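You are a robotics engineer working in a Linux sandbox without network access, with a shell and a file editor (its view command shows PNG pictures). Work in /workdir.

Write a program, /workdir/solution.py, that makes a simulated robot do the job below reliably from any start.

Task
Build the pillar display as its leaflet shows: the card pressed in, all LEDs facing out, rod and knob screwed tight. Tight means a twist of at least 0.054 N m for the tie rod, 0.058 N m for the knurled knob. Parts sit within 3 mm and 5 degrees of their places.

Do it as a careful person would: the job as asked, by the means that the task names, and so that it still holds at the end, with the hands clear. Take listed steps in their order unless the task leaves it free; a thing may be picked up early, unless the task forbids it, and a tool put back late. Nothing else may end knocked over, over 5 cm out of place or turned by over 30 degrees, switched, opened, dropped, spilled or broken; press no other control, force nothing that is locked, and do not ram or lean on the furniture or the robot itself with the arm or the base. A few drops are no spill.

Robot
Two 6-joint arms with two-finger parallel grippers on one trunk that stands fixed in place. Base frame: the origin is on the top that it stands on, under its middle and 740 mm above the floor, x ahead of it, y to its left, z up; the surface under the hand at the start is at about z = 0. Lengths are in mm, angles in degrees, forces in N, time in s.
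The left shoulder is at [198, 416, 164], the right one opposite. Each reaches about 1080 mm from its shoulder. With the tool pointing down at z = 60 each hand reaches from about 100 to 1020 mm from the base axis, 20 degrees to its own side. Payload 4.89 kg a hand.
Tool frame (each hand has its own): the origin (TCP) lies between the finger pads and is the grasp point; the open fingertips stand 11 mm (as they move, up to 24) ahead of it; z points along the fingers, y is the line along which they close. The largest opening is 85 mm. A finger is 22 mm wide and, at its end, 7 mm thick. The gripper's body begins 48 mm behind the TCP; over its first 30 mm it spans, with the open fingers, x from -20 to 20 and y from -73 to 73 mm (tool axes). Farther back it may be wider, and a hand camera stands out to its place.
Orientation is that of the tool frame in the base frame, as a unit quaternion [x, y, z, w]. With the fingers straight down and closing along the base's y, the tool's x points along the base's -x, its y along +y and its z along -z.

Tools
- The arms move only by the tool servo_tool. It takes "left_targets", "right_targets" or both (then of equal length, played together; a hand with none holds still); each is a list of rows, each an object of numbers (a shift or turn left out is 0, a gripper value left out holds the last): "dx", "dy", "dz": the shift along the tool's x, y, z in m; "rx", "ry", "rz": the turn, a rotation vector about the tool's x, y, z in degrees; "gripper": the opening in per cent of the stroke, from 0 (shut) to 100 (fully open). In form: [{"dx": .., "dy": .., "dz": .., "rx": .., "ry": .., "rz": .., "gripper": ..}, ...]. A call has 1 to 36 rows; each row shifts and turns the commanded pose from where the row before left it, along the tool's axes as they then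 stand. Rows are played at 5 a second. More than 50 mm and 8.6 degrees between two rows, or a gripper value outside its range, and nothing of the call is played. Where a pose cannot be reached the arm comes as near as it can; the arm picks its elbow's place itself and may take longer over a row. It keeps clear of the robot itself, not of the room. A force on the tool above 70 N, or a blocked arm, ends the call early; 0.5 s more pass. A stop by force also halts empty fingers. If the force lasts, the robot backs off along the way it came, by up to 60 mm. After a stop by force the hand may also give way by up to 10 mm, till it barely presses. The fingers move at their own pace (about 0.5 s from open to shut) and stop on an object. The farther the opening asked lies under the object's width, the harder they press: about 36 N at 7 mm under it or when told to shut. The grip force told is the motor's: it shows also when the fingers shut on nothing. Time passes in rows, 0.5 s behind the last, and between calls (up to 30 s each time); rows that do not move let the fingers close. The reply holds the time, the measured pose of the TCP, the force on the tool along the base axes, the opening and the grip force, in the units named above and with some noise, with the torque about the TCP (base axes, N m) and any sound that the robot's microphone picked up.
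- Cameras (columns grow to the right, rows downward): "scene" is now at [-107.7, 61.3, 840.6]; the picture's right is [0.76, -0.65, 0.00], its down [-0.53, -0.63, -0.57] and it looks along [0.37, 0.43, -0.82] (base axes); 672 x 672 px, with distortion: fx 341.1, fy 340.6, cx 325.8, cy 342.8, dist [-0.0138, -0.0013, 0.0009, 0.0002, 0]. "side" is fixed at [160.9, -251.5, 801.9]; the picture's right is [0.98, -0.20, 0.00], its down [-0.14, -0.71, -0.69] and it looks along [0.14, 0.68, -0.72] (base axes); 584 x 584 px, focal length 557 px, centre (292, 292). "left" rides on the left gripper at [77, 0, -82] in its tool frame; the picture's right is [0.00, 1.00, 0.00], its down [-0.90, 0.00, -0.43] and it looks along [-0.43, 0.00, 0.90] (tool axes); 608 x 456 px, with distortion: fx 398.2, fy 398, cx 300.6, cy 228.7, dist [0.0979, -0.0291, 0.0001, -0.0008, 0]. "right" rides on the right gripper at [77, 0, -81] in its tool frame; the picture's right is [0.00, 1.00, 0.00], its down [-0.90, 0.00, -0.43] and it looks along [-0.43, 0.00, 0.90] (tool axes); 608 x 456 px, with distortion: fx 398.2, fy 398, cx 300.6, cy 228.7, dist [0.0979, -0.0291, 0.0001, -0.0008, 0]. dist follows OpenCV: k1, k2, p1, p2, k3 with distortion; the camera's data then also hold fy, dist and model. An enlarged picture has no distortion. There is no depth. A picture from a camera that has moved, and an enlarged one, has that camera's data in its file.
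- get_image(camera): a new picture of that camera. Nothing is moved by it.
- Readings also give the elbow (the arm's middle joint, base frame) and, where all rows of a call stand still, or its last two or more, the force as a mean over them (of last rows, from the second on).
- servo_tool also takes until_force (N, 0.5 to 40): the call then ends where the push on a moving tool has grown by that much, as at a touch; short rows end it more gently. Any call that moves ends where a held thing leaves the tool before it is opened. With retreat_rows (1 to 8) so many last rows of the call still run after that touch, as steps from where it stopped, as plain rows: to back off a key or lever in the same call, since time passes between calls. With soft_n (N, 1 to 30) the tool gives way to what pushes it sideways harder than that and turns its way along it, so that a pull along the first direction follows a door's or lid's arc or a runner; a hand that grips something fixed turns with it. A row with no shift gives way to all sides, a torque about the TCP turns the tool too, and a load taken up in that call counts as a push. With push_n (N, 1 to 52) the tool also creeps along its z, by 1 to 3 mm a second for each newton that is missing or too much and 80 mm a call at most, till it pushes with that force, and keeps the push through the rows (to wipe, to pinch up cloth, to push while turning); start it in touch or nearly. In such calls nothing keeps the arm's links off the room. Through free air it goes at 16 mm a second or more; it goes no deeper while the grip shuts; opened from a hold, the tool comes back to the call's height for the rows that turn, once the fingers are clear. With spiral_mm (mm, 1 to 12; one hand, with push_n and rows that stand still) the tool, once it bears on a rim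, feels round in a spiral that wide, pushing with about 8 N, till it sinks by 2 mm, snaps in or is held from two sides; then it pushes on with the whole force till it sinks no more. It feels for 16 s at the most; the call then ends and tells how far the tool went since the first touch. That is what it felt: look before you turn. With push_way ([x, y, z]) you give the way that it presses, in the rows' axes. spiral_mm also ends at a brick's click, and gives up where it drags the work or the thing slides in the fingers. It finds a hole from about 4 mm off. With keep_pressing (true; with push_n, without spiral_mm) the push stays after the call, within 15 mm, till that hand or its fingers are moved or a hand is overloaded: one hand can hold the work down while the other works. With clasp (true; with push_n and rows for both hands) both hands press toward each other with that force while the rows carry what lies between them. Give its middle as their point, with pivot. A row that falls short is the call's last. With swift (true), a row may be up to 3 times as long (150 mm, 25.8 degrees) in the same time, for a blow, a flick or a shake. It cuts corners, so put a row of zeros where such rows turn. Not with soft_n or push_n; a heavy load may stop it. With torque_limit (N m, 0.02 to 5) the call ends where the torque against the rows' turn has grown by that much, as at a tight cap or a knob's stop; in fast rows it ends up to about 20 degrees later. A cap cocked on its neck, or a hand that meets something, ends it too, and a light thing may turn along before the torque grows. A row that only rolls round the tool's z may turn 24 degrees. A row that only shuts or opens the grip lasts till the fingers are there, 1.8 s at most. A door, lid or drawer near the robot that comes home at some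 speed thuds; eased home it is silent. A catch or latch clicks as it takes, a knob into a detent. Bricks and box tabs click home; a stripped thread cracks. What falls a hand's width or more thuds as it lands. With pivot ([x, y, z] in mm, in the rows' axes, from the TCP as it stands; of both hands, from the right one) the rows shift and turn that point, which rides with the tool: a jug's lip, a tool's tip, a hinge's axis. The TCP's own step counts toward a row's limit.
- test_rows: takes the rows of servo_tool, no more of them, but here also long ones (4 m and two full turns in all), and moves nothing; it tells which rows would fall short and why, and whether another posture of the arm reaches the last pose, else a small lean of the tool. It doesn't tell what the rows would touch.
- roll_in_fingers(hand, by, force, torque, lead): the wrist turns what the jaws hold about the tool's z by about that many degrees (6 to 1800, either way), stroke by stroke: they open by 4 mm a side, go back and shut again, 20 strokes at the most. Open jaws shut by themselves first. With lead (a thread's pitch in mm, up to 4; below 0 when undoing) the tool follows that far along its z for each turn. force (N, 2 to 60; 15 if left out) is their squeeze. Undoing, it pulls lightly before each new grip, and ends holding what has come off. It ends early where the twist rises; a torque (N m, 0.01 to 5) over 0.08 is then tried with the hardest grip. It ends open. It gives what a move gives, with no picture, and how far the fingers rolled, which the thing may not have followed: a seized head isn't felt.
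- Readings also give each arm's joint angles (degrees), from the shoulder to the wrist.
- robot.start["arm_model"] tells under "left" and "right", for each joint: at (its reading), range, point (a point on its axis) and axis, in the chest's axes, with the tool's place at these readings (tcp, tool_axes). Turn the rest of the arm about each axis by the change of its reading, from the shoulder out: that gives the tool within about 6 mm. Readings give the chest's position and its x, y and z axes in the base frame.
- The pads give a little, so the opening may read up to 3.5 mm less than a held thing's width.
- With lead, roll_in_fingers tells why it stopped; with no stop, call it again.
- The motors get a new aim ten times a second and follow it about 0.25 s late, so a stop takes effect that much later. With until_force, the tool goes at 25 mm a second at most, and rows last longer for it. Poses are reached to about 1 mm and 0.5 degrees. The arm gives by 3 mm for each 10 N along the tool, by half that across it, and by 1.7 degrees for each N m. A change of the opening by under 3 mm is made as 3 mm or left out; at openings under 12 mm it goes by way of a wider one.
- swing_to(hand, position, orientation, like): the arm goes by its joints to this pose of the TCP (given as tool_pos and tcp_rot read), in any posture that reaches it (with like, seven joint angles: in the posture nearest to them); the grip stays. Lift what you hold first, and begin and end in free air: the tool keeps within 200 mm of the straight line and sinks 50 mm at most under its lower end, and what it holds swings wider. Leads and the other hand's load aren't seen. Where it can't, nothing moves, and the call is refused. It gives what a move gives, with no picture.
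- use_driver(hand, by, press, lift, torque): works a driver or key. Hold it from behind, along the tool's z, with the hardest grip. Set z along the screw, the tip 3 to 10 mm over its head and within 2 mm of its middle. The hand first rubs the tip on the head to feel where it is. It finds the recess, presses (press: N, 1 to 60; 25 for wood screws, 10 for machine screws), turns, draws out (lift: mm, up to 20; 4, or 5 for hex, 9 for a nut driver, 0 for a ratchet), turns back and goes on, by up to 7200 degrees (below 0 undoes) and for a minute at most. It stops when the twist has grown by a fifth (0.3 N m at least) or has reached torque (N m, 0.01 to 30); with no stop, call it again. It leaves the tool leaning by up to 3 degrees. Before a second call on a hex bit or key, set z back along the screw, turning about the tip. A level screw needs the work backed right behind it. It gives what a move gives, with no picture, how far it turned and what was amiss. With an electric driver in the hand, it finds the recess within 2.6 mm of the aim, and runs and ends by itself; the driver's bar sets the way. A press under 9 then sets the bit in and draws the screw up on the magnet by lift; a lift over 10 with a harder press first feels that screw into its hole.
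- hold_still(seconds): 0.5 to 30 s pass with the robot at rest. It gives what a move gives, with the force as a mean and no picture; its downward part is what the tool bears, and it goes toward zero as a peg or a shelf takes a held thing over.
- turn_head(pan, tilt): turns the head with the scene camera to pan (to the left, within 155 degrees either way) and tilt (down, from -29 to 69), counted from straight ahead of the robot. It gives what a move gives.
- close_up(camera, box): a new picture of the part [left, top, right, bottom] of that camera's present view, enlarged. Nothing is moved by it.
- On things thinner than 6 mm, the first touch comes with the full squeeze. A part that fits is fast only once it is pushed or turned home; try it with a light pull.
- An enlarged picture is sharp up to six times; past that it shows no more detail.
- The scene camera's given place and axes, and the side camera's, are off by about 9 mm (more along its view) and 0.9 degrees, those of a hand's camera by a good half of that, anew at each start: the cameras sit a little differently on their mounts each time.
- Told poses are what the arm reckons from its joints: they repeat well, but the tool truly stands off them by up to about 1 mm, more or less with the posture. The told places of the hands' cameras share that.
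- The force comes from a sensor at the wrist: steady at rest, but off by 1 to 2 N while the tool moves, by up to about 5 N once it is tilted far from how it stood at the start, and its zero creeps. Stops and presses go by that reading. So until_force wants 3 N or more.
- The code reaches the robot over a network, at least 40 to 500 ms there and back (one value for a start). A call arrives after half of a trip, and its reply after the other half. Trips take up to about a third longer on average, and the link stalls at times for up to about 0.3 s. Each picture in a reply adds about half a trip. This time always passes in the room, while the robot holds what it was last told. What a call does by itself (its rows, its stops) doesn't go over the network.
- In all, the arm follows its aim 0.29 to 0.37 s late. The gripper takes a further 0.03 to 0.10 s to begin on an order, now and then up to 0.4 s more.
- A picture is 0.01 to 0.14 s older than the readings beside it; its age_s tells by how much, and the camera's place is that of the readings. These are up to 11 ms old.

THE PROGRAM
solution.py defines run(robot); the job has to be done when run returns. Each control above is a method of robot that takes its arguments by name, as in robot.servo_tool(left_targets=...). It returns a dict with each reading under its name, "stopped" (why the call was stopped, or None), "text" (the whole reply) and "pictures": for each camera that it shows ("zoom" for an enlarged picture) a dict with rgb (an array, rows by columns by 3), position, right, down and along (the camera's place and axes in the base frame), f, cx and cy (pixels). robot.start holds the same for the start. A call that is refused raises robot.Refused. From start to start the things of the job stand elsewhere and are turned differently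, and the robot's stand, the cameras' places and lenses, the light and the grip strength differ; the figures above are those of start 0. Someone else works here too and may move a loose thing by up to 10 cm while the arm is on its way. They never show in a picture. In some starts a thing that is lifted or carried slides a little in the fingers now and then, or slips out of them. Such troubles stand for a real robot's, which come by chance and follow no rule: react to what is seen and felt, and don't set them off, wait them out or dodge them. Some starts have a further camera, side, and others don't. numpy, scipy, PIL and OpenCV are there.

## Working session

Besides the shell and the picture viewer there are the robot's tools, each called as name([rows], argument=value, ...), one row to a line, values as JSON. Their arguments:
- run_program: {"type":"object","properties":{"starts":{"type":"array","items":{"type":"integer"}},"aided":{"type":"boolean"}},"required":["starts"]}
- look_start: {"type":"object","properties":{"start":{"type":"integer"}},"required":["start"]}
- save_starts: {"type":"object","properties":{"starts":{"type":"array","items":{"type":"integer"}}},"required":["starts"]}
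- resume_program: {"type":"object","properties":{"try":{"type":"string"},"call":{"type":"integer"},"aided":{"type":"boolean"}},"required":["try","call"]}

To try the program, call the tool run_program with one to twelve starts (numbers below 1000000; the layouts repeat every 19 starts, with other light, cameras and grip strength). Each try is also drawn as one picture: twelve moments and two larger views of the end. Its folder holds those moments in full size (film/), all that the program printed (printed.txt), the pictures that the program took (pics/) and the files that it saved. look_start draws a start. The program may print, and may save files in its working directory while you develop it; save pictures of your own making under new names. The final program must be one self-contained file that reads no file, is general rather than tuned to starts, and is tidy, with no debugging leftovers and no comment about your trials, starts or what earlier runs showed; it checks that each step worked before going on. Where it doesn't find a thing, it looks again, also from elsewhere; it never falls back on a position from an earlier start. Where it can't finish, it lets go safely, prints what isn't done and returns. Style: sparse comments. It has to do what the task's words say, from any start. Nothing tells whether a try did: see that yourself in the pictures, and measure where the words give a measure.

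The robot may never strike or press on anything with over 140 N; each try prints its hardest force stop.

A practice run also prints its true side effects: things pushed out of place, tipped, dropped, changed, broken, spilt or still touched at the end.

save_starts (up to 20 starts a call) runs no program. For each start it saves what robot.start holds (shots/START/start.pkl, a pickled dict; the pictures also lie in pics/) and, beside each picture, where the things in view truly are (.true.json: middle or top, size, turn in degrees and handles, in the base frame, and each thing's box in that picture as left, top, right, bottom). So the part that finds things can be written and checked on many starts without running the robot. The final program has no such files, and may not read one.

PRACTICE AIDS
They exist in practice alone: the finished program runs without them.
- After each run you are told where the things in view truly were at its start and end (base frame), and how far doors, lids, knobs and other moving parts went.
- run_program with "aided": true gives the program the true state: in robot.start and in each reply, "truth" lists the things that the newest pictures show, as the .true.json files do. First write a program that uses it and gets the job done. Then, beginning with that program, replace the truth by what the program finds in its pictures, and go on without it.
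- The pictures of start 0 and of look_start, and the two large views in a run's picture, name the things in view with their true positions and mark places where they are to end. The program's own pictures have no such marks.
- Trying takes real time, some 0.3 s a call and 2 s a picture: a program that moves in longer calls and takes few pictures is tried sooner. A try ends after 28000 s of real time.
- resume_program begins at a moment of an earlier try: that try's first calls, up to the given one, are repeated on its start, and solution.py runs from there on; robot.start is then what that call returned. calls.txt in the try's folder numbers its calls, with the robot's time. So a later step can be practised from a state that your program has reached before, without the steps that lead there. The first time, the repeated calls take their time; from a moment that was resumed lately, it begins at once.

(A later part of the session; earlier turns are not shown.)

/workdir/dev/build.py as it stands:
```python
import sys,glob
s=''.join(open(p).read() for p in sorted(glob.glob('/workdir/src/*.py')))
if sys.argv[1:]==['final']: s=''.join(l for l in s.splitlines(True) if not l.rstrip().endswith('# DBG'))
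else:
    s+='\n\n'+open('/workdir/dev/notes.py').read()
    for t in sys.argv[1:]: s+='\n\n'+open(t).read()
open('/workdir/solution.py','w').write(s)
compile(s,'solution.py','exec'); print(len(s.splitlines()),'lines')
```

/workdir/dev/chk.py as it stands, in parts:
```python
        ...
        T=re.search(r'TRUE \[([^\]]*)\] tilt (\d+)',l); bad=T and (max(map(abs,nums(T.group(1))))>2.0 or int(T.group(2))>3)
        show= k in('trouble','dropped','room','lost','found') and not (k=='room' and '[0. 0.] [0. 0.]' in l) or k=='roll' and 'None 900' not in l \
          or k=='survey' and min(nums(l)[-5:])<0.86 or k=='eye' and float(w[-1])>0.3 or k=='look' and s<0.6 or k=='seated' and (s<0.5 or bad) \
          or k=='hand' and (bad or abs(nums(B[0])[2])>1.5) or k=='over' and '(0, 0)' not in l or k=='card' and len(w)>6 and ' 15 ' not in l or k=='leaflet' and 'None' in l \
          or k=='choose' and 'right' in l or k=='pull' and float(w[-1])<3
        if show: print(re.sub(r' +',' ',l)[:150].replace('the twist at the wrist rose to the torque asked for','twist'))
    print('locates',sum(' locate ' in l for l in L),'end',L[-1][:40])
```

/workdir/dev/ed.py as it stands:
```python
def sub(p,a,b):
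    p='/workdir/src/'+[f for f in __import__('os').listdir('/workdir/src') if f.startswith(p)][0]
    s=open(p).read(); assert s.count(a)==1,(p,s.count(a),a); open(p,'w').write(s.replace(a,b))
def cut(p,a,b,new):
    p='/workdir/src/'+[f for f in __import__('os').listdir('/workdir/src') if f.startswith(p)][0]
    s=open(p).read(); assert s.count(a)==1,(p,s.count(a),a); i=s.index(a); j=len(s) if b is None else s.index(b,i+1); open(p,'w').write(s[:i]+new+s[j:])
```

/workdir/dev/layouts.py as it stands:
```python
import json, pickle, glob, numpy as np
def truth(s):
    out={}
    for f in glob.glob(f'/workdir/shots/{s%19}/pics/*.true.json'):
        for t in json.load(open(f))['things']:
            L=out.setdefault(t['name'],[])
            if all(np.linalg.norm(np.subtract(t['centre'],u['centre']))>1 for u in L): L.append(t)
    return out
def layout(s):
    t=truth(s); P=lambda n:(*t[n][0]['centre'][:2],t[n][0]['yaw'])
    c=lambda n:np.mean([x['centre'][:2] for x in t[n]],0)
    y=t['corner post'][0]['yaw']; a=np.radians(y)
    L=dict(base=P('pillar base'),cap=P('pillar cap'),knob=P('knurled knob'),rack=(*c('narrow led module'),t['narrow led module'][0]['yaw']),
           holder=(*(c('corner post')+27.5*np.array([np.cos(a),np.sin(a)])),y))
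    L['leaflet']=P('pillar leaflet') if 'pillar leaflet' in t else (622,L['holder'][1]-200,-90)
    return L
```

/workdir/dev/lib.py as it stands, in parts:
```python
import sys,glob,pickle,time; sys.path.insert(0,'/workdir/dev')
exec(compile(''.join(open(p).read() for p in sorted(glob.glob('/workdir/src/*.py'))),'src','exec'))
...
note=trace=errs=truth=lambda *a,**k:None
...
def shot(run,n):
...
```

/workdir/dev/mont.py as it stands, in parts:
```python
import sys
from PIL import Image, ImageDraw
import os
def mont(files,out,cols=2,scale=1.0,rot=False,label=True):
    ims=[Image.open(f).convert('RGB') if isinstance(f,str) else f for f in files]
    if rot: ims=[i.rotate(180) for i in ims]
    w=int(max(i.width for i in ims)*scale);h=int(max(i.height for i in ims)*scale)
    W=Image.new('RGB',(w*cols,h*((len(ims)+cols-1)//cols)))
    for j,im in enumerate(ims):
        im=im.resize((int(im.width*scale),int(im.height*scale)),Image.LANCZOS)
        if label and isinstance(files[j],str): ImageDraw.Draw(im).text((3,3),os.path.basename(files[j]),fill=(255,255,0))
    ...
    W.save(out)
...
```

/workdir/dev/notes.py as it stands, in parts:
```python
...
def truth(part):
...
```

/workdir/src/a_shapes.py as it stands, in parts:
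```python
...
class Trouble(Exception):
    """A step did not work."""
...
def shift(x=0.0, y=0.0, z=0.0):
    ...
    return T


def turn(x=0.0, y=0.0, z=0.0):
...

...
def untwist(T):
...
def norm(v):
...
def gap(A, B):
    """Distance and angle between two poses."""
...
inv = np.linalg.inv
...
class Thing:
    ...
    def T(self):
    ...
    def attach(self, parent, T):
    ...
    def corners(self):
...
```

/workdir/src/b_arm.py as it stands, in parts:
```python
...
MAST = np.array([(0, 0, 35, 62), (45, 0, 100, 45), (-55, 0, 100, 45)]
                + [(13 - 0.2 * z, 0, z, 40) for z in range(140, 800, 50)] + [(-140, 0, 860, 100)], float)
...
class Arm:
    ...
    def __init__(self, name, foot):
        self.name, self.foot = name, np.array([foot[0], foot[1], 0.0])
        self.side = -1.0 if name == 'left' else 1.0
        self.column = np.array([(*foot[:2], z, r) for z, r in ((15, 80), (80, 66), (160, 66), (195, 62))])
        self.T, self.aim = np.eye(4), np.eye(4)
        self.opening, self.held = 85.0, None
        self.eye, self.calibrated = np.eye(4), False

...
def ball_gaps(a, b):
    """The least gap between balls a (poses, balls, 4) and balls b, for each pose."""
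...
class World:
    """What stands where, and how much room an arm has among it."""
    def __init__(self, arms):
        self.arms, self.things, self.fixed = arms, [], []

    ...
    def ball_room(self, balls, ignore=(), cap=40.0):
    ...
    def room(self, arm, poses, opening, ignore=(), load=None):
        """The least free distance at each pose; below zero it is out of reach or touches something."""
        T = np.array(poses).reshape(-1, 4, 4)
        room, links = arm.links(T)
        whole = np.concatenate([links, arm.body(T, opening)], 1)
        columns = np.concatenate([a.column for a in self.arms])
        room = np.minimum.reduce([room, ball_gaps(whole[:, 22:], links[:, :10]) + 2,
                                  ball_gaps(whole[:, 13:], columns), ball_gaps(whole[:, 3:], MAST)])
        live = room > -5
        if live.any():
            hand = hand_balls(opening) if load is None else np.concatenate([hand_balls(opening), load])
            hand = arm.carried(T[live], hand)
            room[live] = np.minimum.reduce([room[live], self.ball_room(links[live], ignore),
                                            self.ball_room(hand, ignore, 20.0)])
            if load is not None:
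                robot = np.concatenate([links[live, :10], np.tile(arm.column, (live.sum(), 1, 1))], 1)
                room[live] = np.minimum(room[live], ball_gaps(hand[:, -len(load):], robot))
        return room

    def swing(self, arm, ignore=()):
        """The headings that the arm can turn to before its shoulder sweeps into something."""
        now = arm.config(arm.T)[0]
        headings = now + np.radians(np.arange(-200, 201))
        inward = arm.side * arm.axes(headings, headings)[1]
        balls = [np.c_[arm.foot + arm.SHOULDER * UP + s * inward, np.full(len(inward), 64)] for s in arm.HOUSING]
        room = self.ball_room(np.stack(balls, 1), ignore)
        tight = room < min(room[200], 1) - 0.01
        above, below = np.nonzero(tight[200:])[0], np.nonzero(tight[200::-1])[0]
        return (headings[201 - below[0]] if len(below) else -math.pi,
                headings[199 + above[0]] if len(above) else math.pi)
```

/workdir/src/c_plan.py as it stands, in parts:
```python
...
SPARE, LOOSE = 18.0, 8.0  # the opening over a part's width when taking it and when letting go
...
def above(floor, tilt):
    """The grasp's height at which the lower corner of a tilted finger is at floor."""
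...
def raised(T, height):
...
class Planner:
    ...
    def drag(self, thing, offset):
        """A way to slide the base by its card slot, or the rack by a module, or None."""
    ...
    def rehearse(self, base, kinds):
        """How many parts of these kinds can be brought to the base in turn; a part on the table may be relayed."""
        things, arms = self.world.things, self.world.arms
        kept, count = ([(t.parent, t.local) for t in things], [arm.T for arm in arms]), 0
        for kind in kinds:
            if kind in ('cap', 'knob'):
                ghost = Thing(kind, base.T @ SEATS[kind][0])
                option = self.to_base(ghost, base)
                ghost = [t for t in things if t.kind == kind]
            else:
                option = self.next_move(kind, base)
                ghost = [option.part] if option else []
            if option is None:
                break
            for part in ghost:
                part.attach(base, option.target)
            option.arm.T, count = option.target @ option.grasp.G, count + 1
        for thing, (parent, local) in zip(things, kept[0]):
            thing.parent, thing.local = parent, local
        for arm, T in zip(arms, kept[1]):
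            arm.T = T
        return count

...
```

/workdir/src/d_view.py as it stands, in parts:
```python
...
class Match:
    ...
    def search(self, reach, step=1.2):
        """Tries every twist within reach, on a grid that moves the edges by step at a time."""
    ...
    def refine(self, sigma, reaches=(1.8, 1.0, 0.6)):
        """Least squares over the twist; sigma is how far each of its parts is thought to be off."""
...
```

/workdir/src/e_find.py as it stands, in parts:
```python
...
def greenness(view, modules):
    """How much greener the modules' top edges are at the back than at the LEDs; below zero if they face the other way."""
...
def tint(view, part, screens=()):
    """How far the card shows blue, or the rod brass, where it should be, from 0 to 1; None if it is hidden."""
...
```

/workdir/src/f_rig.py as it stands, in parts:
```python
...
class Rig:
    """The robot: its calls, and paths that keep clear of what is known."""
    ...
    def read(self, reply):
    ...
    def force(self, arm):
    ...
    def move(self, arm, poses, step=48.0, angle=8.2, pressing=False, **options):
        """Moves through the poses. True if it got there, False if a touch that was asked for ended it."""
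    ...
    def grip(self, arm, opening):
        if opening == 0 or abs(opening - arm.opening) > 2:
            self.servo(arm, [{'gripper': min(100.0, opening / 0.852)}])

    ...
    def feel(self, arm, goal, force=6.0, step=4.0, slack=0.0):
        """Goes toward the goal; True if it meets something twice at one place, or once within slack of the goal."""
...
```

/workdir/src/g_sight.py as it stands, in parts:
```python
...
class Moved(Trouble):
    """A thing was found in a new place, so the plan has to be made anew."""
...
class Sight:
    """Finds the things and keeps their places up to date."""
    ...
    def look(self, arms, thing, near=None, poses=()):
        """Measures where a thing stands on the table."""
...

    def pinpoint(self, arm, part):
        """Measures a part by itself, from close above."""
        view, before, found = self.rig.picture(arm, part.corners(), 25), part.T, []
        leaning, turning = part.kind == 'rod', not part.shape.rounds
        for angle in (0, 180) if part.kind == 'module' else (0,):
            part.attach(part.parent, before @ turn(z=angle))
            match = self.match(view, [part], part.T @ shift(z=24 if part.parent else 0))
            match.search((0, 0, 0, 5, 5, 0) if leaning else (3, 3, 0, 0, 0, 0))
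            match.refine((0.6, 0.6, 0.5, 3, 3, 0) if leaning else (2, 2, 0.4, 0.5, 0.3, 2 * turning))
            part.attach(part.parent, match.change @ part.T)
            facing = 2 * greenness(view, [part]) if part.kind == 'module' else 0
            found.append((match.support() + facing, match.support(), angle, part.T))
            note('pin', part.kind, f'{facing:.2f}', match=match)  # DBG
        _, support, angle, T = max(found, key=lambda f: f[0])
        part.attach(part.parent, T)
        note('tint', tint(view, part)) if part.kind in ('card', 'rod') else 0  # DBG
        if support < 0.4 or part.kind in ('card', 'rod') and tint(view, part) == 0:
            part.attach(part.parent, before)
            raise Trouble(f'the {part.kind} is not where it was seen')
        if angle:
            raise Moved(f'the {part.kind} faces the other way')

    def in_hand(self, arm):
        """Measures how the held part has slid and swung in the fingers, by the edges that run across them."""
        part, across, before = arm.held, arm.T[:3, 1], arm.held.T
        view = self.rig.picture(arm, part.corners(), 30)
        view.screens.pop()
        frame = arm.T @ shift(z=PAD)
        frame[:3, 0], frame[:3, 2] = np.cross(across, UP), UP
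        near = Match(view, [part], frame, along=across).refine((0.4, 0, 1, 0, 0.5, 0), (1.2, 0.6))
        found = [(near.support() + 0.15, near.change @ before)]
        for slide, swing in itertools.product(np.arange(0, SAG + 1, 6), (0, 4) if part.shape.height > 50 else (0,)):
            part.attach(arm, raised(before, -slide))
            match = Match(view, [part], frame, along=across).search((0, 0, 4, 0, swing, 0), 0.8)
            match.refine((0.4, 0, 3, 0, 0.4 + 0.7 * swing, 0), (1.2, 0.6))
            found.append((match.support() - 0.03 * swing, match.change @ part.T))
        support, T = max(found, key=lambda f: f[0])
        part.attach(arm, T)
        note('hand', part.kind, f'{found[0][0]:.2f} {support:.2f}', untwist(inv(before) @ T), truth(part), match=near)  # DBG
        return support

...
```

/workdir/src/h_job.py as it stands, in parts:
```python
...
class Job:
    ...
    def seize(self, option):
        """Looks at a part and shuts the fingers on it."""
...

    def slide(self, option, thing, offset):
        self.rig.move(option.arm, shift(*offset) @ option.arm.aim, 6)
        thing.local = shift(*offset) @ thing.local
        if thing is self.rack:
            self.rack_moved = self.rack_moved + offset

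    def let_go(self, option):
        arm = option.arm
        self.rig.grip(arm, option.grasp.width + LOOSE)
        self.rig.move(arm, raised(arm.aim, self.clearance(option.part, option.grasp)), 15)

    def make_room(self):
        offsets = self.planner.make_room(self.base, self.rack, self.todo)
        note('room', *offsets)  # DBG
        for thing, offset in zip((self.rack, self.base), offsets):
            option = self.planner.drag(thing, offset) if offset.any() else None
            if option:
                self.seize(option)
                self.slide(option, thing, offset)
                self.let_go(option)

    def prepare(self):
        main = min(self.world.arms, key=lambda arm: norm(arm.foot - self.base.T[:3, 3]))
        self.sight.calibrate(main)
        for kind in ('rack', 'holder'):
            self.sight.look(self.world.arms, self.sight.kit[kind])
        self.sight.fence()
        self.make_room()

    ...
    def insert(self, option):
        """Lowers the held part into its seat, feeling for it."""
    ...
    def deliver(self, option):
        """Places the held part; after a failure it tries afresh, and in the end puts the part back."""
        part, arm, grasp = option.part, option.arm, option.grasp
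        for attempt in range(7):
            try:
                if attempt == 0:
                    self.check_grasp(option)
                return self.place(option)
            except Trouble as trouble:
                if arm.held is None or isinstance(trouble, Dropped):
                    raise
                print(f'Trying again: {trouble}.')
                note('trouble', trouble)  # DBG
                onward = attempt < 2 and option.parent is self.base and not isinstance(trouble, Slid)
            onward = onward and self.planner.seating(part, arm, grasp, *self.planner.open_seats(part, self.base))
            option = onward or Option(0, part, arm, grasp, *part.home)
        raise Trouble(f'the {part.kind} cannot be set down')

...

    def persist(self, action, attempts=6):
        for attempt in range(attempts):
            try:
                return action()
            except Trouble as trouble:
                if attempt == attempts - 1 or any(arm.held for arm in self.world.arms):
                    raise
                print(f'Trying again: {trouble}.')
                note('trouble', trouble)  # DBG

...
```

View /tmp/a.png

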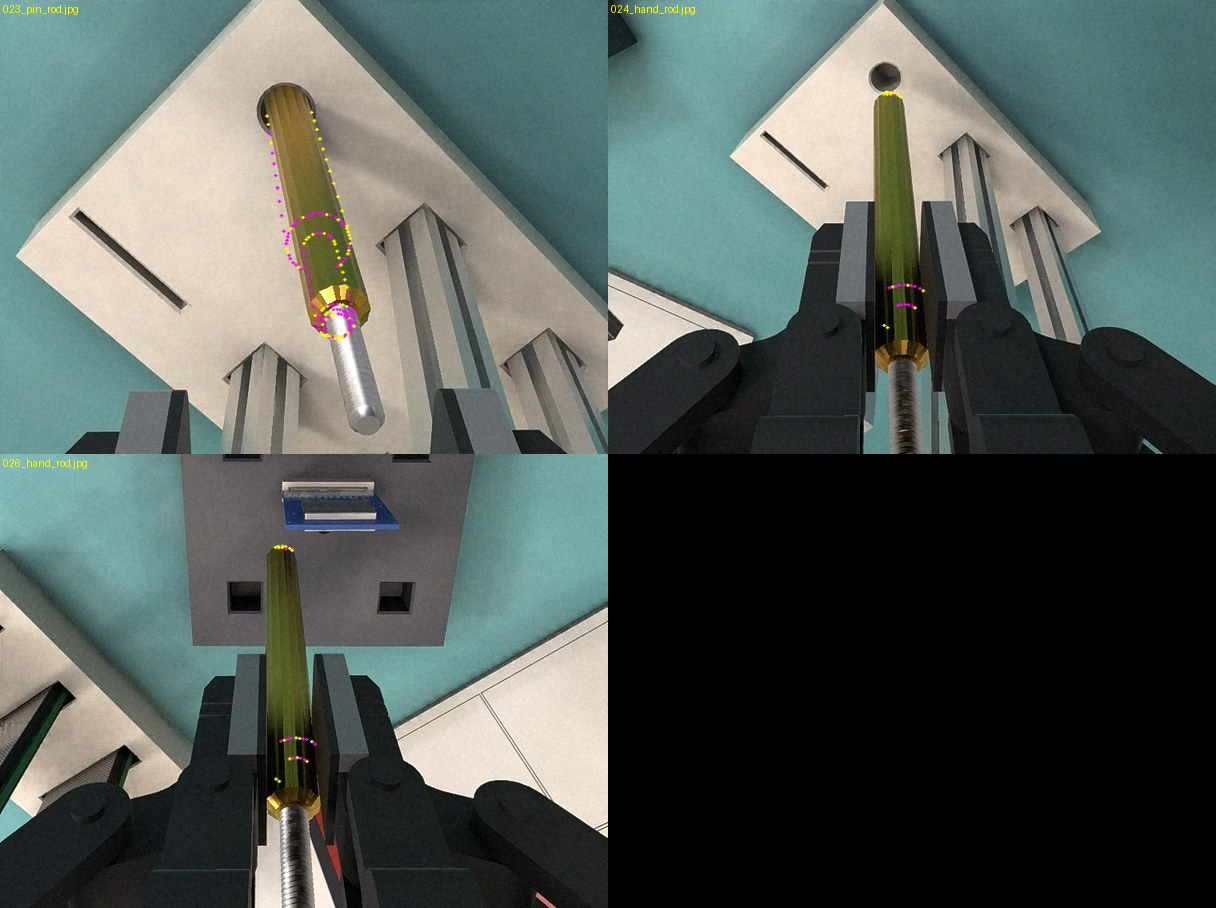

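```bash
cd /workdir && cat src/a_shapes.py src/b_arm.py src/c_plan.py src/d_view.py src/e_find.py src/f_rig.py | grep -v '# DBG$' > solution.py && cat >> solution.py <<'E'
def run(robot):
    np.set_printoptions(precision=1,suppress=True)
    rig=Rig(robot); a=rig.arms[0]; T=a.T
    def go(x,y,z):
        try: rig.move(a,shift(x,y,z)@T,2,pressing=True)
        except Trouble as t: print(t)
        print((x,y,z),a.T[:3,3]-T[:3,3],rig.force(a),rig.reply['left_wrist_torque'],a.opening)
    for z in (1,2,3,4,6,8,4,2): go(0,0,z)
    for x in (2,4,6,9,12,16,20,25): go(x,0,2)
    go(22,0,0)
    rig.grip(a,25); go(22,0,40); robot.get_image(camera='left')
E
```

```text
(no output)
```

resume_program(try="030_start0", call=71)

```text
start 0: the program ran to its end; ended at 244 s after 20 calls; force stops 0; side effects: none; picture: runs/031_start0/film.png
truly, at the start (base frame, mm): pillar base middle [269.0, 458.0, 21.0], turned 47.0 degrees; corner post middle [273.0, 703.0, 75.0], turned -74.0 degrees; corner post middle [288.0, 650.0, 75.0], turned -74.0 degrees; corner post middle [335.0, 721.0, 75.0], turned -74.0 degrees; corner post middle [350.0, 668.0, 75.0], turned -74.0 degrees; narrow led module middle [289.0, 300.0, 64.0], turned -90.0 degrees; narrow led module middle [343.0, 300.0, 64.0], turned -90.0 degrees; narrow led module middle [397.0, 300.0, 64.0], turned -90.0 degrees; narrow led module middle [451.0, 300.0, 64.0], turned -90.0 degrees; pillar cap middle [218.0, 150.0, 13.0], turned -179.0 degrees; player card middle [365.0, 615.0, 34.0], turned -74.0 degrees; tie rod middle [300.0, 598.0, 83.0], turned -74.0 degrees; knurled knob middle [321.0, 165.0, 9.0], turned -33.0 degrees; carrying handle middle [471.0, -70.0, 26.0], turned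 -90.0 degrees; side lock middle [409.0, -38.0, 16.0], turned -90.0 degrees; lock holder middle [435.0, -70.0, 7.0], turned -90.0 degrees
truly, at the end (base frame, mm): pillar base middle [290.0, 458.0, 21.0], turned 46.0 degrees; corner post middle [273.0, 703.0, 75.0], turned -74.0 degrees; corner post middle [288.0, 650.0, 75.0], turned -74.0 degrees; corner post middle [335.0, 721.0, 75.0], turned -74.0 degrees; corner post middle [350.0, 668.0, 75.0], turned -74.0 degrees; narrow led module middle [289.0, 300.0, 64.0], turned -90.0 degrees; narrow led module middle [343.0, 300.0, 64.0], turned -90.0 degrees; narrow led module middle [397.0, 300.0, 64.0], turned -90.0 degrees; narrow led module middle [451.0, 300.0, 64.0], turned -90.0 degrees; pillar cap middle [218.0, 150.0, 13.0], turned -179.0 degrees; player card middle [365.0, 615.0, 34.0], turned -74.0 degrees; tie rod middle [300.0, 598.0, 83.0], turned -74.0 degrees; knurled knob middle [321.0, 165.0, 9.0], turned -33.0 degrees; post holder middle [319.0, 659.0, 14.0], turned -74.0 degrees; module holder middle [370.0, 300.0, 14.0], turned -90.0 degrees; pillar leaflet middle [613.0, 476.0, 133.0], turned -89.0 degrees
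(0, 0, 1) [0. 0. 0.] [-0.1  0.4 -2. ] [0.05, -0.12, 0.0] 8.8
(0, 0, 2) [0. 0. 0.] [ 1.   1.  -5.8] [0.21, -0.17, -0.08] 8.8
(0, 0, 3) [-0.3 -0.1  0.1] [ 0.4  1.4 -9.1] [0.11, -0.14, 0.04] 8.8
(0, 0, 4) [-0.5 -0.4  0.5] [  0.8   0.4 -10.9] [0.23, -0.14, 0.09] 8.8
(0, 0, 6) [-0.6 -0.5  2.6] [  0.2  -0.4 -11.7] [0.05, -0.05, 0.05] 9.2
(0, 0, 8) [-0.3 -0.4  3.7] [  0.2  -0.7 -12.2] [0.07, -0.04, 0.0] 9.2
(0, 0, 4) [-0.9  0.1  2.1] [-2.3  2.9 -8.3] [0.1, 0.01, -0.04] 8.8
(0, 0, 2) [-1.6  0.8  0.5] [-5.4  4.3 -5.7] [0.06, 0.02, -0.08] 8.8
(2, 0, 2) [0.3 0.5 0.8] [-6.2  1.6 -5.7] [0.11, 0.01, -0.12] 9.2
(4, 0, 2) [1.6 0.4 0.6] [-9.8  1.7 -1.8] [0.04, 0.2, -0.16] 9.2
(6, 0, 2) [4.1 0.3 1. ] [-9.9  2.3 -1.8] [-0.01, 0.04, -0.15] 9.2
(9, 0, 2) [ 6.7 -0.2  0.9] [-10.6   2.   -2.2] [0.04, 0.04, -0.12] 9.2
(12, 0, 2) [9.9 0.  0.9] [-10.1   0.7  -1.5] [0.03, 0.12, -0.17] 9.2
(16, 0, 2) [14.3  0.   1.2] [-6.5  2.2 -6.1] [-0.04, 0.09, -0.16] 9.2
(20, 0, 2) [17.9  0.1  1.3] [-10.7   1.3  -2. ] [0.1, 0.03, -0.15] 9.2
(25, 0, 2) [22.7  0.1  1.3] [-11.1   0.6  -1.3] [0.03, 0.08, -0.18] 9.2
(22, 0, 0) [22.5  0.2  1.3] [-1.8 -1.9  3.5] [-0.06, -0.04, -0.16] 9.2
(22, 0, 40) [22.1 -0.1 40.2] [-0.5  0.   1.1] [0.02, -0.12, 0.01] 24.8
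```

```bash
cd /workdir && cat > /tmp/e1.py <<'E'
import sys; sys.path.insert(0,'/workdir/dev')
from ed import *
cut('h',"    def slide(self","    def let_go",'''    def slide(self, option, thing, offset):
        """Drags a thing by what is in the fingers, easing its weight so that it does not jam."""
        arm, before = option.arm, option.arm.T
        start = raised(arm.aim, 3)
        self.rig.move(arm, start, pressing=True)
        self.rig.feel(arm, shift(*offset * (1 + 3 / norm(offset))) @ start, 35)
        self.rig.move(arm, shift(*(arm.T - before)[:2, 3]) @ before)
        moved = (arm.T - before)[:2, 3]
        note('slide', thing.kind, offset, moved)  # DBG
        thing.local = shift(*moved) @ thing.local
        if thing is self.rack:
            self.rack_moved = self.rack_moved + moved

''')
cut('h',"    def make_room(self","    def prepare",'''    def make_room(self):
        """Slides the rack and the base away from a shoulder where they stand too near it."""
        for _ in range(3):
            offsets = self.planner.make_room(self.base, self.rack, self.todo)
            note('room', *offsets)  # DBG
            if not np.any(offsets):
                return
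            for thing, offset in zip((self.rack, self.base), offsets):
                option = self.planner.drag(thing, offset) if offset.any() else None
                if option:
                    self.seize(option)
                    self.slide(option, thing, offset)
                    self.let_go(option)
                    self.sight.look([option.arm], thing, option.arm.T)

''')
sub('h',"""                print(f'Trying again: {trouble}.')
                note('trouble', trouble)  # DBG

    def run""","""                print(f'Trying again: {trouble}.')
                note('trouble', trouble)  # DBG
                self.loosen()

    def run""")
sub('h',"    def persist(self",'''    def loosen(self):
        """Opens fingers that were left shut."""
        for arm in self.world.arms:
            if arm.shut and arm.held is None:
                self.rig.grip(arm, arm.opening + LOOSE)

    def persist(self''')
sub('f',"""        if opening == 0 or abs(opening - arm.opening) > 2:
""","""        arm.shut = opening == 0
        if arm.shut or abs(opening - arm.opening) > 2:
""")
sub('b',"self.opening, self.held = 85.0, None","self.opening, self.shut, self.held = 85.0, False, None")
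sub('b',"self.arms, self.things, self.fixed = arms, [], []","self.arms, self.things, self.fixed, self.margin = arms, [], [], 0.0")
sub('b',"ball_gaps(whole[:, 3:], MAST)])\n","ball_gaps(whole[:, 3:], MAST)]) - self.margin\n")
sub('b',"room = self.ball_room(np.stack(balls, 1), ignore)\n","room = self.ball_room(np.stack(balls, 1), ignore) - self.margin / 2\n")
sub('c',"""        for kind in kinds:
            if kind in ('cap', 'knob'):""","""        self.world.margin = 3.0
        for kind in kinds:
            if kind in ('cap', 'knob'):""")
sub('c',"""        for thing, (parent, local) in zip(things, kept[0]):""","""        self.world.margin = 0.0
        for thing, (parent, local) in zip(things, kept[0]):""")
cut('g',"    def pinpoint(self","    def in_hand",'''    def pinpoint(self, arm, part):
        """Measures a part by itself, from close above."""
        leaning, turning, found = part.kind == 'rod', not part.shape.rounds, []
        view, before = self.rig.picture(arm, part.corners(), 90 if leaning else 25), part.T
        for angle in (0, 180) if part.kind == 'module' else (0,):
            part.attach(part.parent, before @ turn(z=angle))
            for reach in ((0, 0, 0, 10, 10, 0), (0, 0, 0, 2, 2, 0)) if leaning else ((3, 3, 0, 0, 0, 0),):
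                match = self.match(view, [part], part.T @ shift(z=24 if part.parent else 0)).search(reach)
                match.refine((0.6, 0.6, 0.5, 3, 3, 0) if leaning else (2, 2, 0.4, 0.5, 0.3, 2 * turning))
                part.attach(part.parent, match.change @ part.T)
            facing = 2 * greenness(view, [part]) if part.kind == 'module' else 0
            found.append((match.support() + facing, match.support(), part.T))
            note('pin', part.kind, f'{facing:.2f}', untwist(inv(before) @ part.T), truth(part), match=match)  # DBG
        _, support, T = max(found, key=lambda f: f[0])
        part.attach(part.parent, T)
        if support < (0.55 if leaning else 0.4) or part.kind in ('card', 'rod') and tint(view, part) == 0:
            part.attach(part.parent, before)
            raise Trouble(f'the {part.kind} is not where it was seen')
        if gap(before, T)[1] > 4.5:
            raise Moved(f'the {part.kind} stands otherwise than it was thought to')

''')
E
python3 /tmp/e1.py; cat > /tmp/t5.py <<'E'
import sys; sys.path.insert(0,'/workdir/dev')
import lib
from lib import *
import glob,re
lib.note=lambda *a,match=None:print(*a[1:4],f'{match.support():.2f}')
for f in sorted(glob.glob('/workdir/runs/0[23][790]*/dbg/*_pin_rod*.pkl')):
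    run=f.split('/')[3]; n=int(f.split('/')[-1][:3]); v,th,ch,d=shot(run,n)
    part=ch[0]; part.local=shift(54,-33,4)
    class R:
        def picture(s,*a): return v
    s=Sight.__new__(Sight); s.rig=R(); s.world=World([]); s.world.things=th; print(run,n,end=' ')
    try: s.pinpoint(v.arm,part)
    except Trouble as t: print(t)
E
python3 /tmp/t5.py; time python3 dev/plan_test.py $(seq 0 18)
```

```text
027_start8 16 rod 0.00 [ 1.61  0.66  0.24  1.82 -1.79 -0.  ] 0.82
029_start0 29 rod 0.00 [ 1.53  0.41  0.48  1.72 -2.1  -0.  ] 0.86
029_start12 15 rod 0.00 [ 1.21  0.46  0.42  1.98 -1.56 -0.  ] 0.89
029_start9 21 rod 0.00 [ 1.17  0.45  0.53  1.99 -2.17 -0.  ] 0.82
030_start12 15 rod 0.00 [ 1.31  0.69  0.51  1.89 -1.71 -0.  ] 0.87
030_start15 25 rod 0.00 [ 1.22  0.73  0.39  1.86 -1.59  0.  ] 0.82
030_start9 21 rod 0.00 [ 1.3   0.37  0.51  2.13 -1.62 -0.  ] 0.86
030_start9 23 rod 0.00 [ 3.45  0.73  0.93  0.87 -9.2   0.01] 0.86
the rod stands otherwise than it was thought to
0 3s 1s [0. 0.] [30.  5.] cL7/22 rL1/0 pL0/0 pL1/0 pL1/0 pL5/15 mL7/22 mL7/22 mL8/22 mL7/22 cL1/0 kL3/0
1 1s 1s [0. 0.] [0. 0.] cL7/22 rR4/0 pR1/0 pL1/0 pR0/0 pR0/0 mL5/22 mL6/22 mR6/22 mR6/22 cL3/14 kL2/0
2 1s 1s [0. 0.] [0. 0.] cR7/22 rR0/0 pR1/0 pR0/0 pR0/0 pR1/0 mR6/22 mR5/22 mR6/22 mR6/22 cR0/0 kR2/0
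3 1s 1s [0. 0.] [0. 0.] cR10/22 rR2/0 pR3/15 pL4/0 pL1/0 pL2/0 mL6/22 mR6/22 mR7/22 mR5/22 cL0/0 kR2/0
4 1s 1s [0. 0.] [0. 0.] cR7/22 rR0/0 pR2/15 pR1/0 pR2/15 pR1/0 mR5/22 mR5/22 mR6/22 mR8/16 cR4/28 kR2/0
5 1s 1s [0. 0.] [0. 0.] cL7/22 rR4/0 pR0/0 pR1/0 pR0/0 pL1/15 mL5/22 mR5/22 mR6/22 mR7/22 cR4/28 kR2/0
6 1s 1s [15. -1.] [0. 0.] cL7/22 rL0/0 pL0/0 pL0/0 pL0/0 pL2/0 mL6/22 mL8/16 mL8/22 mL7/22 cL0/0 kL3/0
7 2s 1s [0. 0.] [0. 0.] cL7/22 rR4/0 pR0/0 pR0/0 pL1/15 pR0/0 mL4/22 mL5/22 mR6/22 mR7/16 cR2/14 kR2/0
8 3s 1s [59. 12.] [0. 0.] cL8/22 rL0/0 pL0/0 pL0/0 pL0/0 pL1/0 mL6/22 mL7/22 mL7/22 mL7/22 cL0/0 kL2/0
9 1s 1s [0. 0.] [0. 0.] cL7/22 rL0/0 pL0/0 pL0/0 pL0/0 pL0/0 mL5/22 mL6/22 mL6/22 mL6/22 cL0/0 kL2/0
10 2s 1s [15. -1.] [0. 0.] cL7/22 rL1/0 pL0/0 pL0/0 pL2/15 pL3/15 mL7/22 mL8/22 mL7/22 mL8/22 cL1/0 kL4/0
11 2s 1s [45. -6.] [0. 0.] cL12/22 rL1/0 pL1/0 pL1/0 pL1/0 pL5/15 mL7/22 mL7/22 mL7/22 mL8/22 cL2/14 kL4/0
12 1s 1s [15. -1.] [0. 0.] cL7/22 rL0/0 pL0/0 pL0/0 pL0/0 pL0/0 mL5/22 mL6/22 mL6/22 mL6/22 cL0/0 K---
13 2s 2s [0. 0.] [0. 0.] cL7/22 rR5/0 pL0/0 pL0/0 pL3/15 pL2/15 mL6/22 mR6/22 mR6/22 mR5/22 cL1/14 kR2/0
14 2s 1s [0. 0.] [0. 0.] cL7/22 rL0/0 pL2/15 pL1/15 pL1/15 pL1/0 mL5/22 mL6/22 mL7/16 mL8/22 cL1/14 kL4/0
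15 6s 1s [73. 18.] [23. 19.] cL12/16 rL0/0 pL0/0 pL2/0 pL5/15 pL4/0 mL7/22 mL7/22 mL7/22 mL8/22 cL0/0 kL3/0
16 2s 1s [0. 0.] [0. 0.] cR8/22 rR0/0 pR0/0 pR0/0 pR0/0 pR0/0 mR8/22 mR8/22 mR6/22 mR6/22 cR0/0 kR2/0
17 2s 2s [0. 0.] [0. 0.] cL7/22 rL1/0 pL0/0 pL0/0 pL4/15 pL1/0 mL7/22 mL8/22 mL7/22 mL8/22 cL2/0 kL3/0
18 1s 1s [0. 0.] [0. 0.] cL8/22 rL0/0 pL1/0 pL1/15 pL0/0 pL0/0 mL6/22 mL6/22 mL7/22 mL6/22 cL0/0 kL2/0
real	0m58.403s
user	0m57.631s
sys	0m0.344s
```

```bash
cd /workdir && python3 dev/build.py; sed -i "s/show= k in('trouble','dropped','room','lost','found')/show= k in('trouble','dropped','room','lost','found','slide')/; s/or k=='roll' and 'None 900' not in l/or k=='roll' and re.search(r'for (\\\\d+)',l) and 0/" dev/chk.py; python3 - <<'E'
s=open('/workdir/dev/chk.py').read()
s=s.replace("or k=='seated' and (s<0.5 or bad)","or k in('seated','pin') and (s<0.45 or bad)").replace("len(w)>6 and ' 15 ' not in l","w[2] in ('25','38')")
s=s.replace("print('locates'","print('rolls',[int(float(re.search(r'([\\d.]+) \\[',l).group(1))) for l in L if ' roll ' in l],'locates'")
open('/workdir/dev/chk.py','w').write(s)
E
```

```text
1777 lines
```

run_program(starts=[38,39,40,41,42,43], aided=true)

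```text
start 38: the program ran to its end; ended at 963 s after 337 calls; force stops 0; side effects: none; picture: runs/032_start38/film.png
truly, at the start (base frame, mm): pillar base middle [269.0, 458.0, 21.0], turned 47.0 degrees; corner post middle [273.0, 703.0, 75.0], turned -74.0 degrees; corner post middle [288.0, 650.0, 75.0], turned -74.0 degrees; corner post middle [335.0, 721.0, 75.0], turned -74.0 degrees; corner post middle [350.0, 668.0, 75.0], turned -74.0 degrees; narrow led module middle [289.0, 300.0, 64.0], turned -90.0 degrees; narrow led module middle [343.0, 300.0, 64.0], turned -90.0 degrees; narrow led module middle [397.0, 300.0, 64.0], turned -90.0 degrees; narrow led module middle [451.0, 300.0, 64.0], turned -90.0 degrees; pillar cap middle [218.0, 150.0, 13.0], turned -179.0 degrees; player card middle [365.0, 615.0, 34.0], turned -74.0 degrees; tie rod middle [300.0, 598.0, 83.0], turned -74.0 degrees; knurled knob middle [321.0, 165.0, 9.0], turned -33.0 degrees; carrying handle middle [471.0, -70.0, 26.0], turned -90.0 degrees; side lock middle [409.0, -38.0, 16.0], turned -90.0 degrees; magnet foot middle [312.0, -14.0, 18.0], turned -90.0 degrees
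truly, at the end (base frame, mm): pillar base middle [297.0, 462.0, 21.0], turned 46.0 degrees; corner post middle [296.0, 515.0, 85.0], turned -133.0 degrees; corner post middle [350.0, 463.0, 85.0], turned -134.0 degrees; corner post middle [299.0, 409.0, 85.0], turned -134.0 degrees; corner post middle [245.0, 461.0, 85.0], turned -133.0 degrees; narrow led module middle [324.0, 490.0, 94.0], turned 136.0 degrees; narrow led module middle [325.0, 436.0, 94.0], turned 47.0 degrees; narrow led module middle [271.0, 488.0, 94.0], turned -134.0 degrees; narrow led module middle [272.0, 434.0, 94.0], turned -44.0 degrees; pillar cap middle [298.0, 462.0, 161.0], turned -134.0 degrees; player card middle [285.0, 474.0, 65.0], turned 46.0 degrees; tie rod middle [297.0, 462.0, 105.0], turned -83.0 degrees; knurled knob middle [297.0, 462.0, 183.0], turned 18.0 degrees; module holder middle [370.0, 300.0, 14.0], turned -90.0 degrees; post holder middle [319.0, 659.0, 14.0], turned -74.0 degrees; pillar leaflet middle [613.0, 476.0, 133.0], turned -89.0 degrees
The pillar display is built.

start 39: the program ran to its end; ended at 289 s after 125 calls; force stops 0; side effects: none; picture: runs/032_start39/film.png
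truly, at the start (base frame, mm): pillar base middle [257.0, -7.0, 21.0], turned -76.0 degrees; corner post middle [175.0, 256.0, 75.0], turned -70.0 degrees; corner post middle [194.0, 205.0, 75.0], turned -70.0 degrees; corner post middle [236.0, 278.0, 75.0], turned -70.0 degrees; corner post middle [254.0, 226.0, 75.0], turned -70.0 degrees; narrow led module middle [242.0, -229.0, 64.0], turned -88.0 degrees; narrow led module middle [296.0, -227.0, 64.0], turned -88.0 degrees; narrow led module middle [350.0, -225.0, 64.0], turned -88.0 degrees; narrow led module middle [404.0, -223.0, 64.0], turned -88.0 degrees; pillar cap middle [208.0, -375.0, 13.0], turned -81.0 degrees; player card middle [273.0, 174.0, 34.0], turned -70.0 degrees; tie rod middle [209.0, 154.0, 83.0], turned -71.0 degrees; knurled knob middle [120.0, -109.0, 9.0], turned 37.0 degrees; pillar leaflet middle [562.0, 93.0, 133.0], turned -87.0 degrees; carrying handle middle [421.0, -570.0, 26.0], turned -90.0 degrees; side lock middle [359.0, -538.0, 16.0], turned -90.0 degrees
truly, at the end (base frame, mm): pillar base middle [257.0, -7.0, 21.0], turned -76.0 degrees; corner post middle [175.0, 256.0, 75.0], turned -70.0 degrees; corner post middle [194.0, 205.0, 75.0], turned -70.0 degrees; corner post middle [236.0, 278.0, 75.0], turned -70.0 degrees; corner post middle [254.0, 226.0, 75.0], turned -70.0 degrees; narrow led module middle [242.0, -229.0, 64.0], turned -88.0 degrees; narrow led module middle [296.0, -227.0, 64.0], turned -88.0 degrees; narrow led module middle [350.0, -225.0, 64.0], turned -88.0 degrees; narrow led module middle [404.0, -223.0, 64.0], turned -88.0 degrees; pillar cap middle [208.0, -375.0, 13.0], turned -81.0 degrees; player card middle [274.0, -3.0,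 65.0], turned -76.0 degrees; tie rod middle [239.0, -154.0, 6.0], turned -104.0 degrees; knurled knob middle [120.0, -109.0, 9.0], turned 37.0 degrees; post holder middle [224.0, 215.0, 14.0], turned -70.0 degrees; pillar leaflet middle [562.0, 93.0, 133.0], turned -87.0 degrees; module holder middle [323.0, -226.0, 14.0], turned -88.0 degrees
Trying again: the rod left the fingers.
Trying again: the rod is not where it was seen.
Trying again: the rod is not where it was seen.
Trying again: the rod is not where it was seen.
Trying again: the rod is not where it was seen.
Stopped: the rod is not where it was seen. Not done: tie rod, corner post, corner post, corner post, corner post, LED module, LED module, LED module, LED module, cap, knob

start 40: the program ran to its end; ended at 1076 s after 352 calls; force stops 0; side effects: none; picture: runs/032_start40/film.png
truly, at the start (base frame, mm): pillar base middle [356.0, -71.0, 21.0], turned 153.0 degrees; corner post middle [326.0, 226.0, 75.0], turned -102.0 degrees; corner post middle [315.0, 172.0, 75.0], turned -102.0 degrees; corner post middle [389.0, 212.0, 75.0], turned -102.0 degrees; corner post middle [378.0, 158.0, 75.0], turned -102.0 degrees; narrow led module middle [310.0, -230.0, 64.0], turned -99.0 degrees; narrow led module middle [363.0, -239.0, 64.0], turned -99.0 degrees; narrow led module middle [416.0, -248.0, 64.0], turned -99.0 degrees; narrow led module middle [470.0, -256.0, 64.0], turned -99.0 degrees; pillar cap middle [489.0, -412.0, 13.0], turned 26.0 degrees; player card middle [367.0, 105.0, 34.0], turned -102.0 degrees; tie rod middle [301.0, 120.0, 83.0], turned -102.0 degrees; knurled knob middle [169.0, -167.0, 9.0], turned -170.0 degrees; pillar leaflet middle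 [627.0, -54.0, 133.0], turned -90.0 degrees; carrying handle middle [471.0, -620.0, 26.0], turned -90.0 degrees; side lock middle [409.0, -588.0, 16.0], turned -90.0 degrees
truly, at the end (base frame, mm): pillar base middle [355.0, -71.0, 21.0], turned 153.0 degrees; corner post middle [339.0, -21.0, 85.0], turned -117.0 degrees; corner post middle [305.0, -88.0, 85.0], turned -117.0 degrees; corner post middle [372.0, -121.0, 85.0], turned -117.0 degrees; corner post middle [406.0, -54.0, 85.0], turned -117.0 degrees; narrow led module middle [389.0, -88.0, 94.0], turned 64.0 degrees; narrow led module middle [322.0, -54.0, 94.0], turned -117.0 degrees; narrow led module middle [373.0, -37.0, 94.0], turned 153.0 degrees; narrow led module middle [339.0, -105.0, 94.0], turned -26.0 degrees; pillar cap middle [356.0, -70.0, 161.0], turned 63.0 degrees; player card middle [347.0, -86.0, 65.0], turned 153.0 degrees; tie rod middle [355.0, -71.0, 105.0], turned -118.0 degrees; knurled knob middle [355.0, -71.0, 183.0], turned -172.0 degrees; module holder middle [390.0, -243.0, 14.0], turned -99.0 degrees; pillar leaflet middle [627.0, -54.0, 133.0], turned -90.0 degrees; post holder middle [346.0, 165.0, 14.0], turned -102.0 degrees
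Trying again: the rack stands otherwise than it was thought to.
The pillar display is built.

start 41: the program ran to its end; ended at 1046 s after 405 calls; force stops 0; side effects: pillar module is still touched; picture: runs/032_start41/film.png
truly, at the start (base frame, mm): pillar base middle [235.0, 230.0, 21.0], turned 69.0 degrees; corner post middle [395.0, 384.0, 75.0], turned -92.0 degrees; corner post middle [393.0, 329.0, 75.0], turned -92.0 degrees; corner post middle [459.0, 382.0, 75.0], turned -92.0 degrees; corner post middle [457.0, 327.0, 75.0], turned -92.0 degrees; narrow led module middle [299.0, -5.0, 64.0], turned -84.0 degrees; narrow led module middle [353.0, 1.0, 64.0], turned -84.0 degrees; narrow led module middle [407.0, 7.0, 64.0], turned -84.0 degrees; narrow led module middle [461.0, 12.0, 64.0], turned -84.0 degrees; pillar cap middle [157.0, -116.0, 13.0], turned 13.0 degrees; player card middle [456.0, 272.0, 34.0], turned -92.0 degrees; tie rod middle [388.0, 276.0, 83.0], turned -92.0 degrees; knurled knob middle [361.0, -285.0, 9.0], turned 105.0 degrees; post holder middle [425.0, 328.0, 14.0], turned -92.0 degrees; pillar leaflet middle [611.0, 151.0, 133.0], turned -89.0 degrees; module holder middle [380.0, 4.0, 14.0], turned -84.0 degrees
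truly, at the end (base frame, mm): pillar base middle [236.0, 231.0, 21.0], turned 68.0 degrees; corner post middle [284.0, 252.0, 85.0], turned -111.0 degrees; corner post middle [257.0, 183.0, 85.0], turned -112.0 degrees; corner post middle [215.0, 280.0, 85.0], turned -112.0 degrees; corner post middle [187.0, 211.0, 85.0], turned -112.0 degrees; narrow led module middle [271.0, 218.0, 94.0], turned 68.0 degrees; narrow led module middle [222.0, 196.0, 94.0], turned -21.0 degrees; narrow led module middle [249.0, 266.0, 94.0], turned 158.0 degrees; narrow led module middle [129.0, 326.0, 32.0], turned 122.0 degrees; pillar cap middle [157.0, -116.0, 13.0], turned 13.0 degrees; player card middle [220.0, 238.0, 65.0], turned 68.0 degrees; tie rod middle [236.0, 231.0, 105.0], turned -62.0 degrees; knurled knob middle [361.0, -285.0, 9.0], turned 105.0 degrees; module holder middle [380.0, 4.0, 14.0], turned -84.0 degrees; pillar leaflet middle [611.0, 151.0, 133.0], turned -89.0 degrees; post holder middle [425.0, 328.0, 14.0], turned -92.0 degrees
Trying again: the card does not go in.
Trying again: the left arm was stopped: out of reach.
Trying again: the card does not go in.
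Trying again: the card slid 9 mm in the fingers.
Trying again: the left arm was stopped: out of reach.
Trying again: the left arm was stopped: out of reach.
Trying again: the left arm was stopped: out of reach.
Trying again: the left arm was stopped: out of reach.
Trying again: the left arm was stopped: out of reach.
Trying again: the module left the fingers.
Trying again: the module is not where it was seen.
Trying again: the module is not where it was seen.
Trying again: the module is not where it was seen.
Trying again: the module is not where it was seen.
Stopped: the module is not where it was seen. Not done: LED module, cap, knob

start 42: the program ran to its end; ended at 129 s after 51 calls; force stops 0; side effects: none; picture: runs/032_start42/film.png
truly, at the start (base frame, mm): pillar base middle [349.0, 54.0, 21.0], turned -154.0 degrees; corner post middle [224.0, 328.0, 75.0], turned -91.0 degrees; corner post middle [223.0, 273.0, 75.0], turned -91.0 degrees; corner post middle [288.0, 327.0, 75.0], turned -91.0 degrees; corner post middle [287.0, 272.0, 75.0], turned -91.0 degrees; narrow led module middle [237.0, -103.0, 64.0], turned -92.0 degrees; narrow led module middle [291.0, -105.0, 64.0], turned -92.0 degrees; narrow led module middle [345.0, -107.0, 64.0], turned -92.0 degrees; narrow led module middle [399.0, -108.0, 64.0], turned -92.0 degrees; pillar cap middle [135.0, -257.0, 13.0], turned 144.0 degrees; player card middle [286.0, 217.0, 34.0], turned -91.0 degrees; tie rod middle [219.0, 220.0, 83.0], turned -91.0 degrees; knurled knob middle [178.0, -4.0, 9.0], turned -139.0 degrees; pillar leaflet middle [570.0, 154.0, 133.0], turned -88.0 degrees; module holder middle [318.0, -106.0, 14.0], turned -92.0 degrees; carrying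 handle middle [421.0, -470.0, 26.0], turned -90.0 degrees
truly, at the end (base frame, mm): pillar base middle [349.0, 54.0, 21.0], turned -154.0 degrees; corner post middle [224.0, 328.0, 75.0], turned -91.0 degrees; corner post middle [223.0, 273.0, 75.0], turned -91.0 degrees; corner post middle [288.0, 327.0, 75.0], turned -91.0 degrees; corner post middle [287.0, 272.0, 75.0], turned -91.0 degrees; narrow led module middle [237.0, -103.0, 64.0], turned -92.0 degrees; narrow led module middle [291.0, -105.0, 64.0], turned -92.0 degrees; narrow led module middle [345.0, -107.0, 64.0], turned -92.0 degrees; narrow led module middle [399.0, -108.0, 64.0], turned -92.0 degrees; pillar cap middle [135.0, -257.0, 13.0], turned 144.0 degrees; player card middle [286.0, 217.0, 34.0], turned -91.0 degrees; tie rod middle [219.0, 220.0, 83.0], turned -91.0 degrees; knurled knob middle [178.0, -4.0, 9.0], turned -139.0 degrees; tile leaflet middle [574.0, -740.0, 133.0], turned -90.0 degrees; carrying handle middle [421.0, -470.0, 26.0], turned -90.0 degrees; side lock middle [359.0, -502.0, 16.0], turned -90.0 degrees
Stopped: the cap was not found. Not done: card, tie rod, corner post, corner post, corner post, corner post, LED module, LED module, LED module, LED module, cap, knob

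start 43: the program ran to its end; ended at 1086 s after 372 calls; force stops 0; side effects: none; picture: runs/032_start43/film.png
truly, at the start (base frame, mm): pillar base middle [338.0, -77.0, 21.0], turned 38.0 degrees; corner post middle [351.0, 220.0, 75.0], turned -102.0 degrees; corner post middle [340.0, 166.0, 75.0], turned -102.0 degrees; corner post middle [414.0, 206.0, 75.0], turned -102.0 degrees; corner post middle [402.0, 153.0, 75.0], turned -102.0 degrees; narrow led module middle [289.0, -250.0, 64.0], turned -90.0 degrees; narrow led module middle [343.0, -251.0, 64.0], turned -90.0 degrees; narrow led module middle [397.0, -251.0, 64.0], turned -90.0 degrees; narrow led module middle [451.0, -251.0, 64.0], turned -90.0 degrees; pillar cap middle [207.0, -405.0, 13.0], turned -78.0 degrees; player card middle [391.0, 99.0, 34.0], turned -102.0 degrees; tie rod middle [325.0, 115.0, 83.0], turned -102.0 degrees; knurled knob middle [444.0, -373.0, 9.0], turned 128.0 degrees; pillar leaflet middle [620.0, -38.0, 133.0], turned -92.0 degrees; carrying handle middle [471.0, -620.0, 26.0], turned -90.0 degrees; side lock middle [409.0, -652.0, 16.0], turned -90.0 degrees
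truly, at the end (base frame, mm): pillar base middle [338.0, -77.0, 21.0], turned 38.0 degrees; corner post middle [285.0, -71.0, 85.0], turned -142.0 degrees; corner post middle [344.0, -24.0, 85.0], turned -142.0 degrees; corner post middle [331.0, -130.0, 85.0], turned -142.0 degrees; corner post middle [390.0, -84.0, 85.0], turned -141.0 degrees; narrow led module middle [361.0, -107.0, 94.0], turned 39.0 degrees; narrow led module middle [314.0, -47.0, 94.0], turned -141.0 degrees; narrow led module middle [367.0, -54.0, 94.0], turned 128.0 degrees; narrow led module middle [308.0, -101.0, 94.0], turned -52.0 degrees; pillar cap middle [337.0, -77.0, 161.0], turned -52.0 degrees; player card middle [326.0, -65.0, 65.0], turned 38.0 degrees; tie rod middle [337.0, -77.0, 105.0], turned -94.0 degrees; knurled knob middle [337.0, -77.0, 183.0], turned 141.0 degrees; module holder middle [370.0, -251.0, 14.0], turned -90.0 degrees; pillar leaflet middle [620.0, -38.0, 133.0], turned -92.0 degrees; post holder middle [371.0, 159.0, 14.0], turned -102.0 degrees
Trying again: the post slid 21 mm in the fingers.
Trying again: the cap left the fingers.
The pillar display is built.
```

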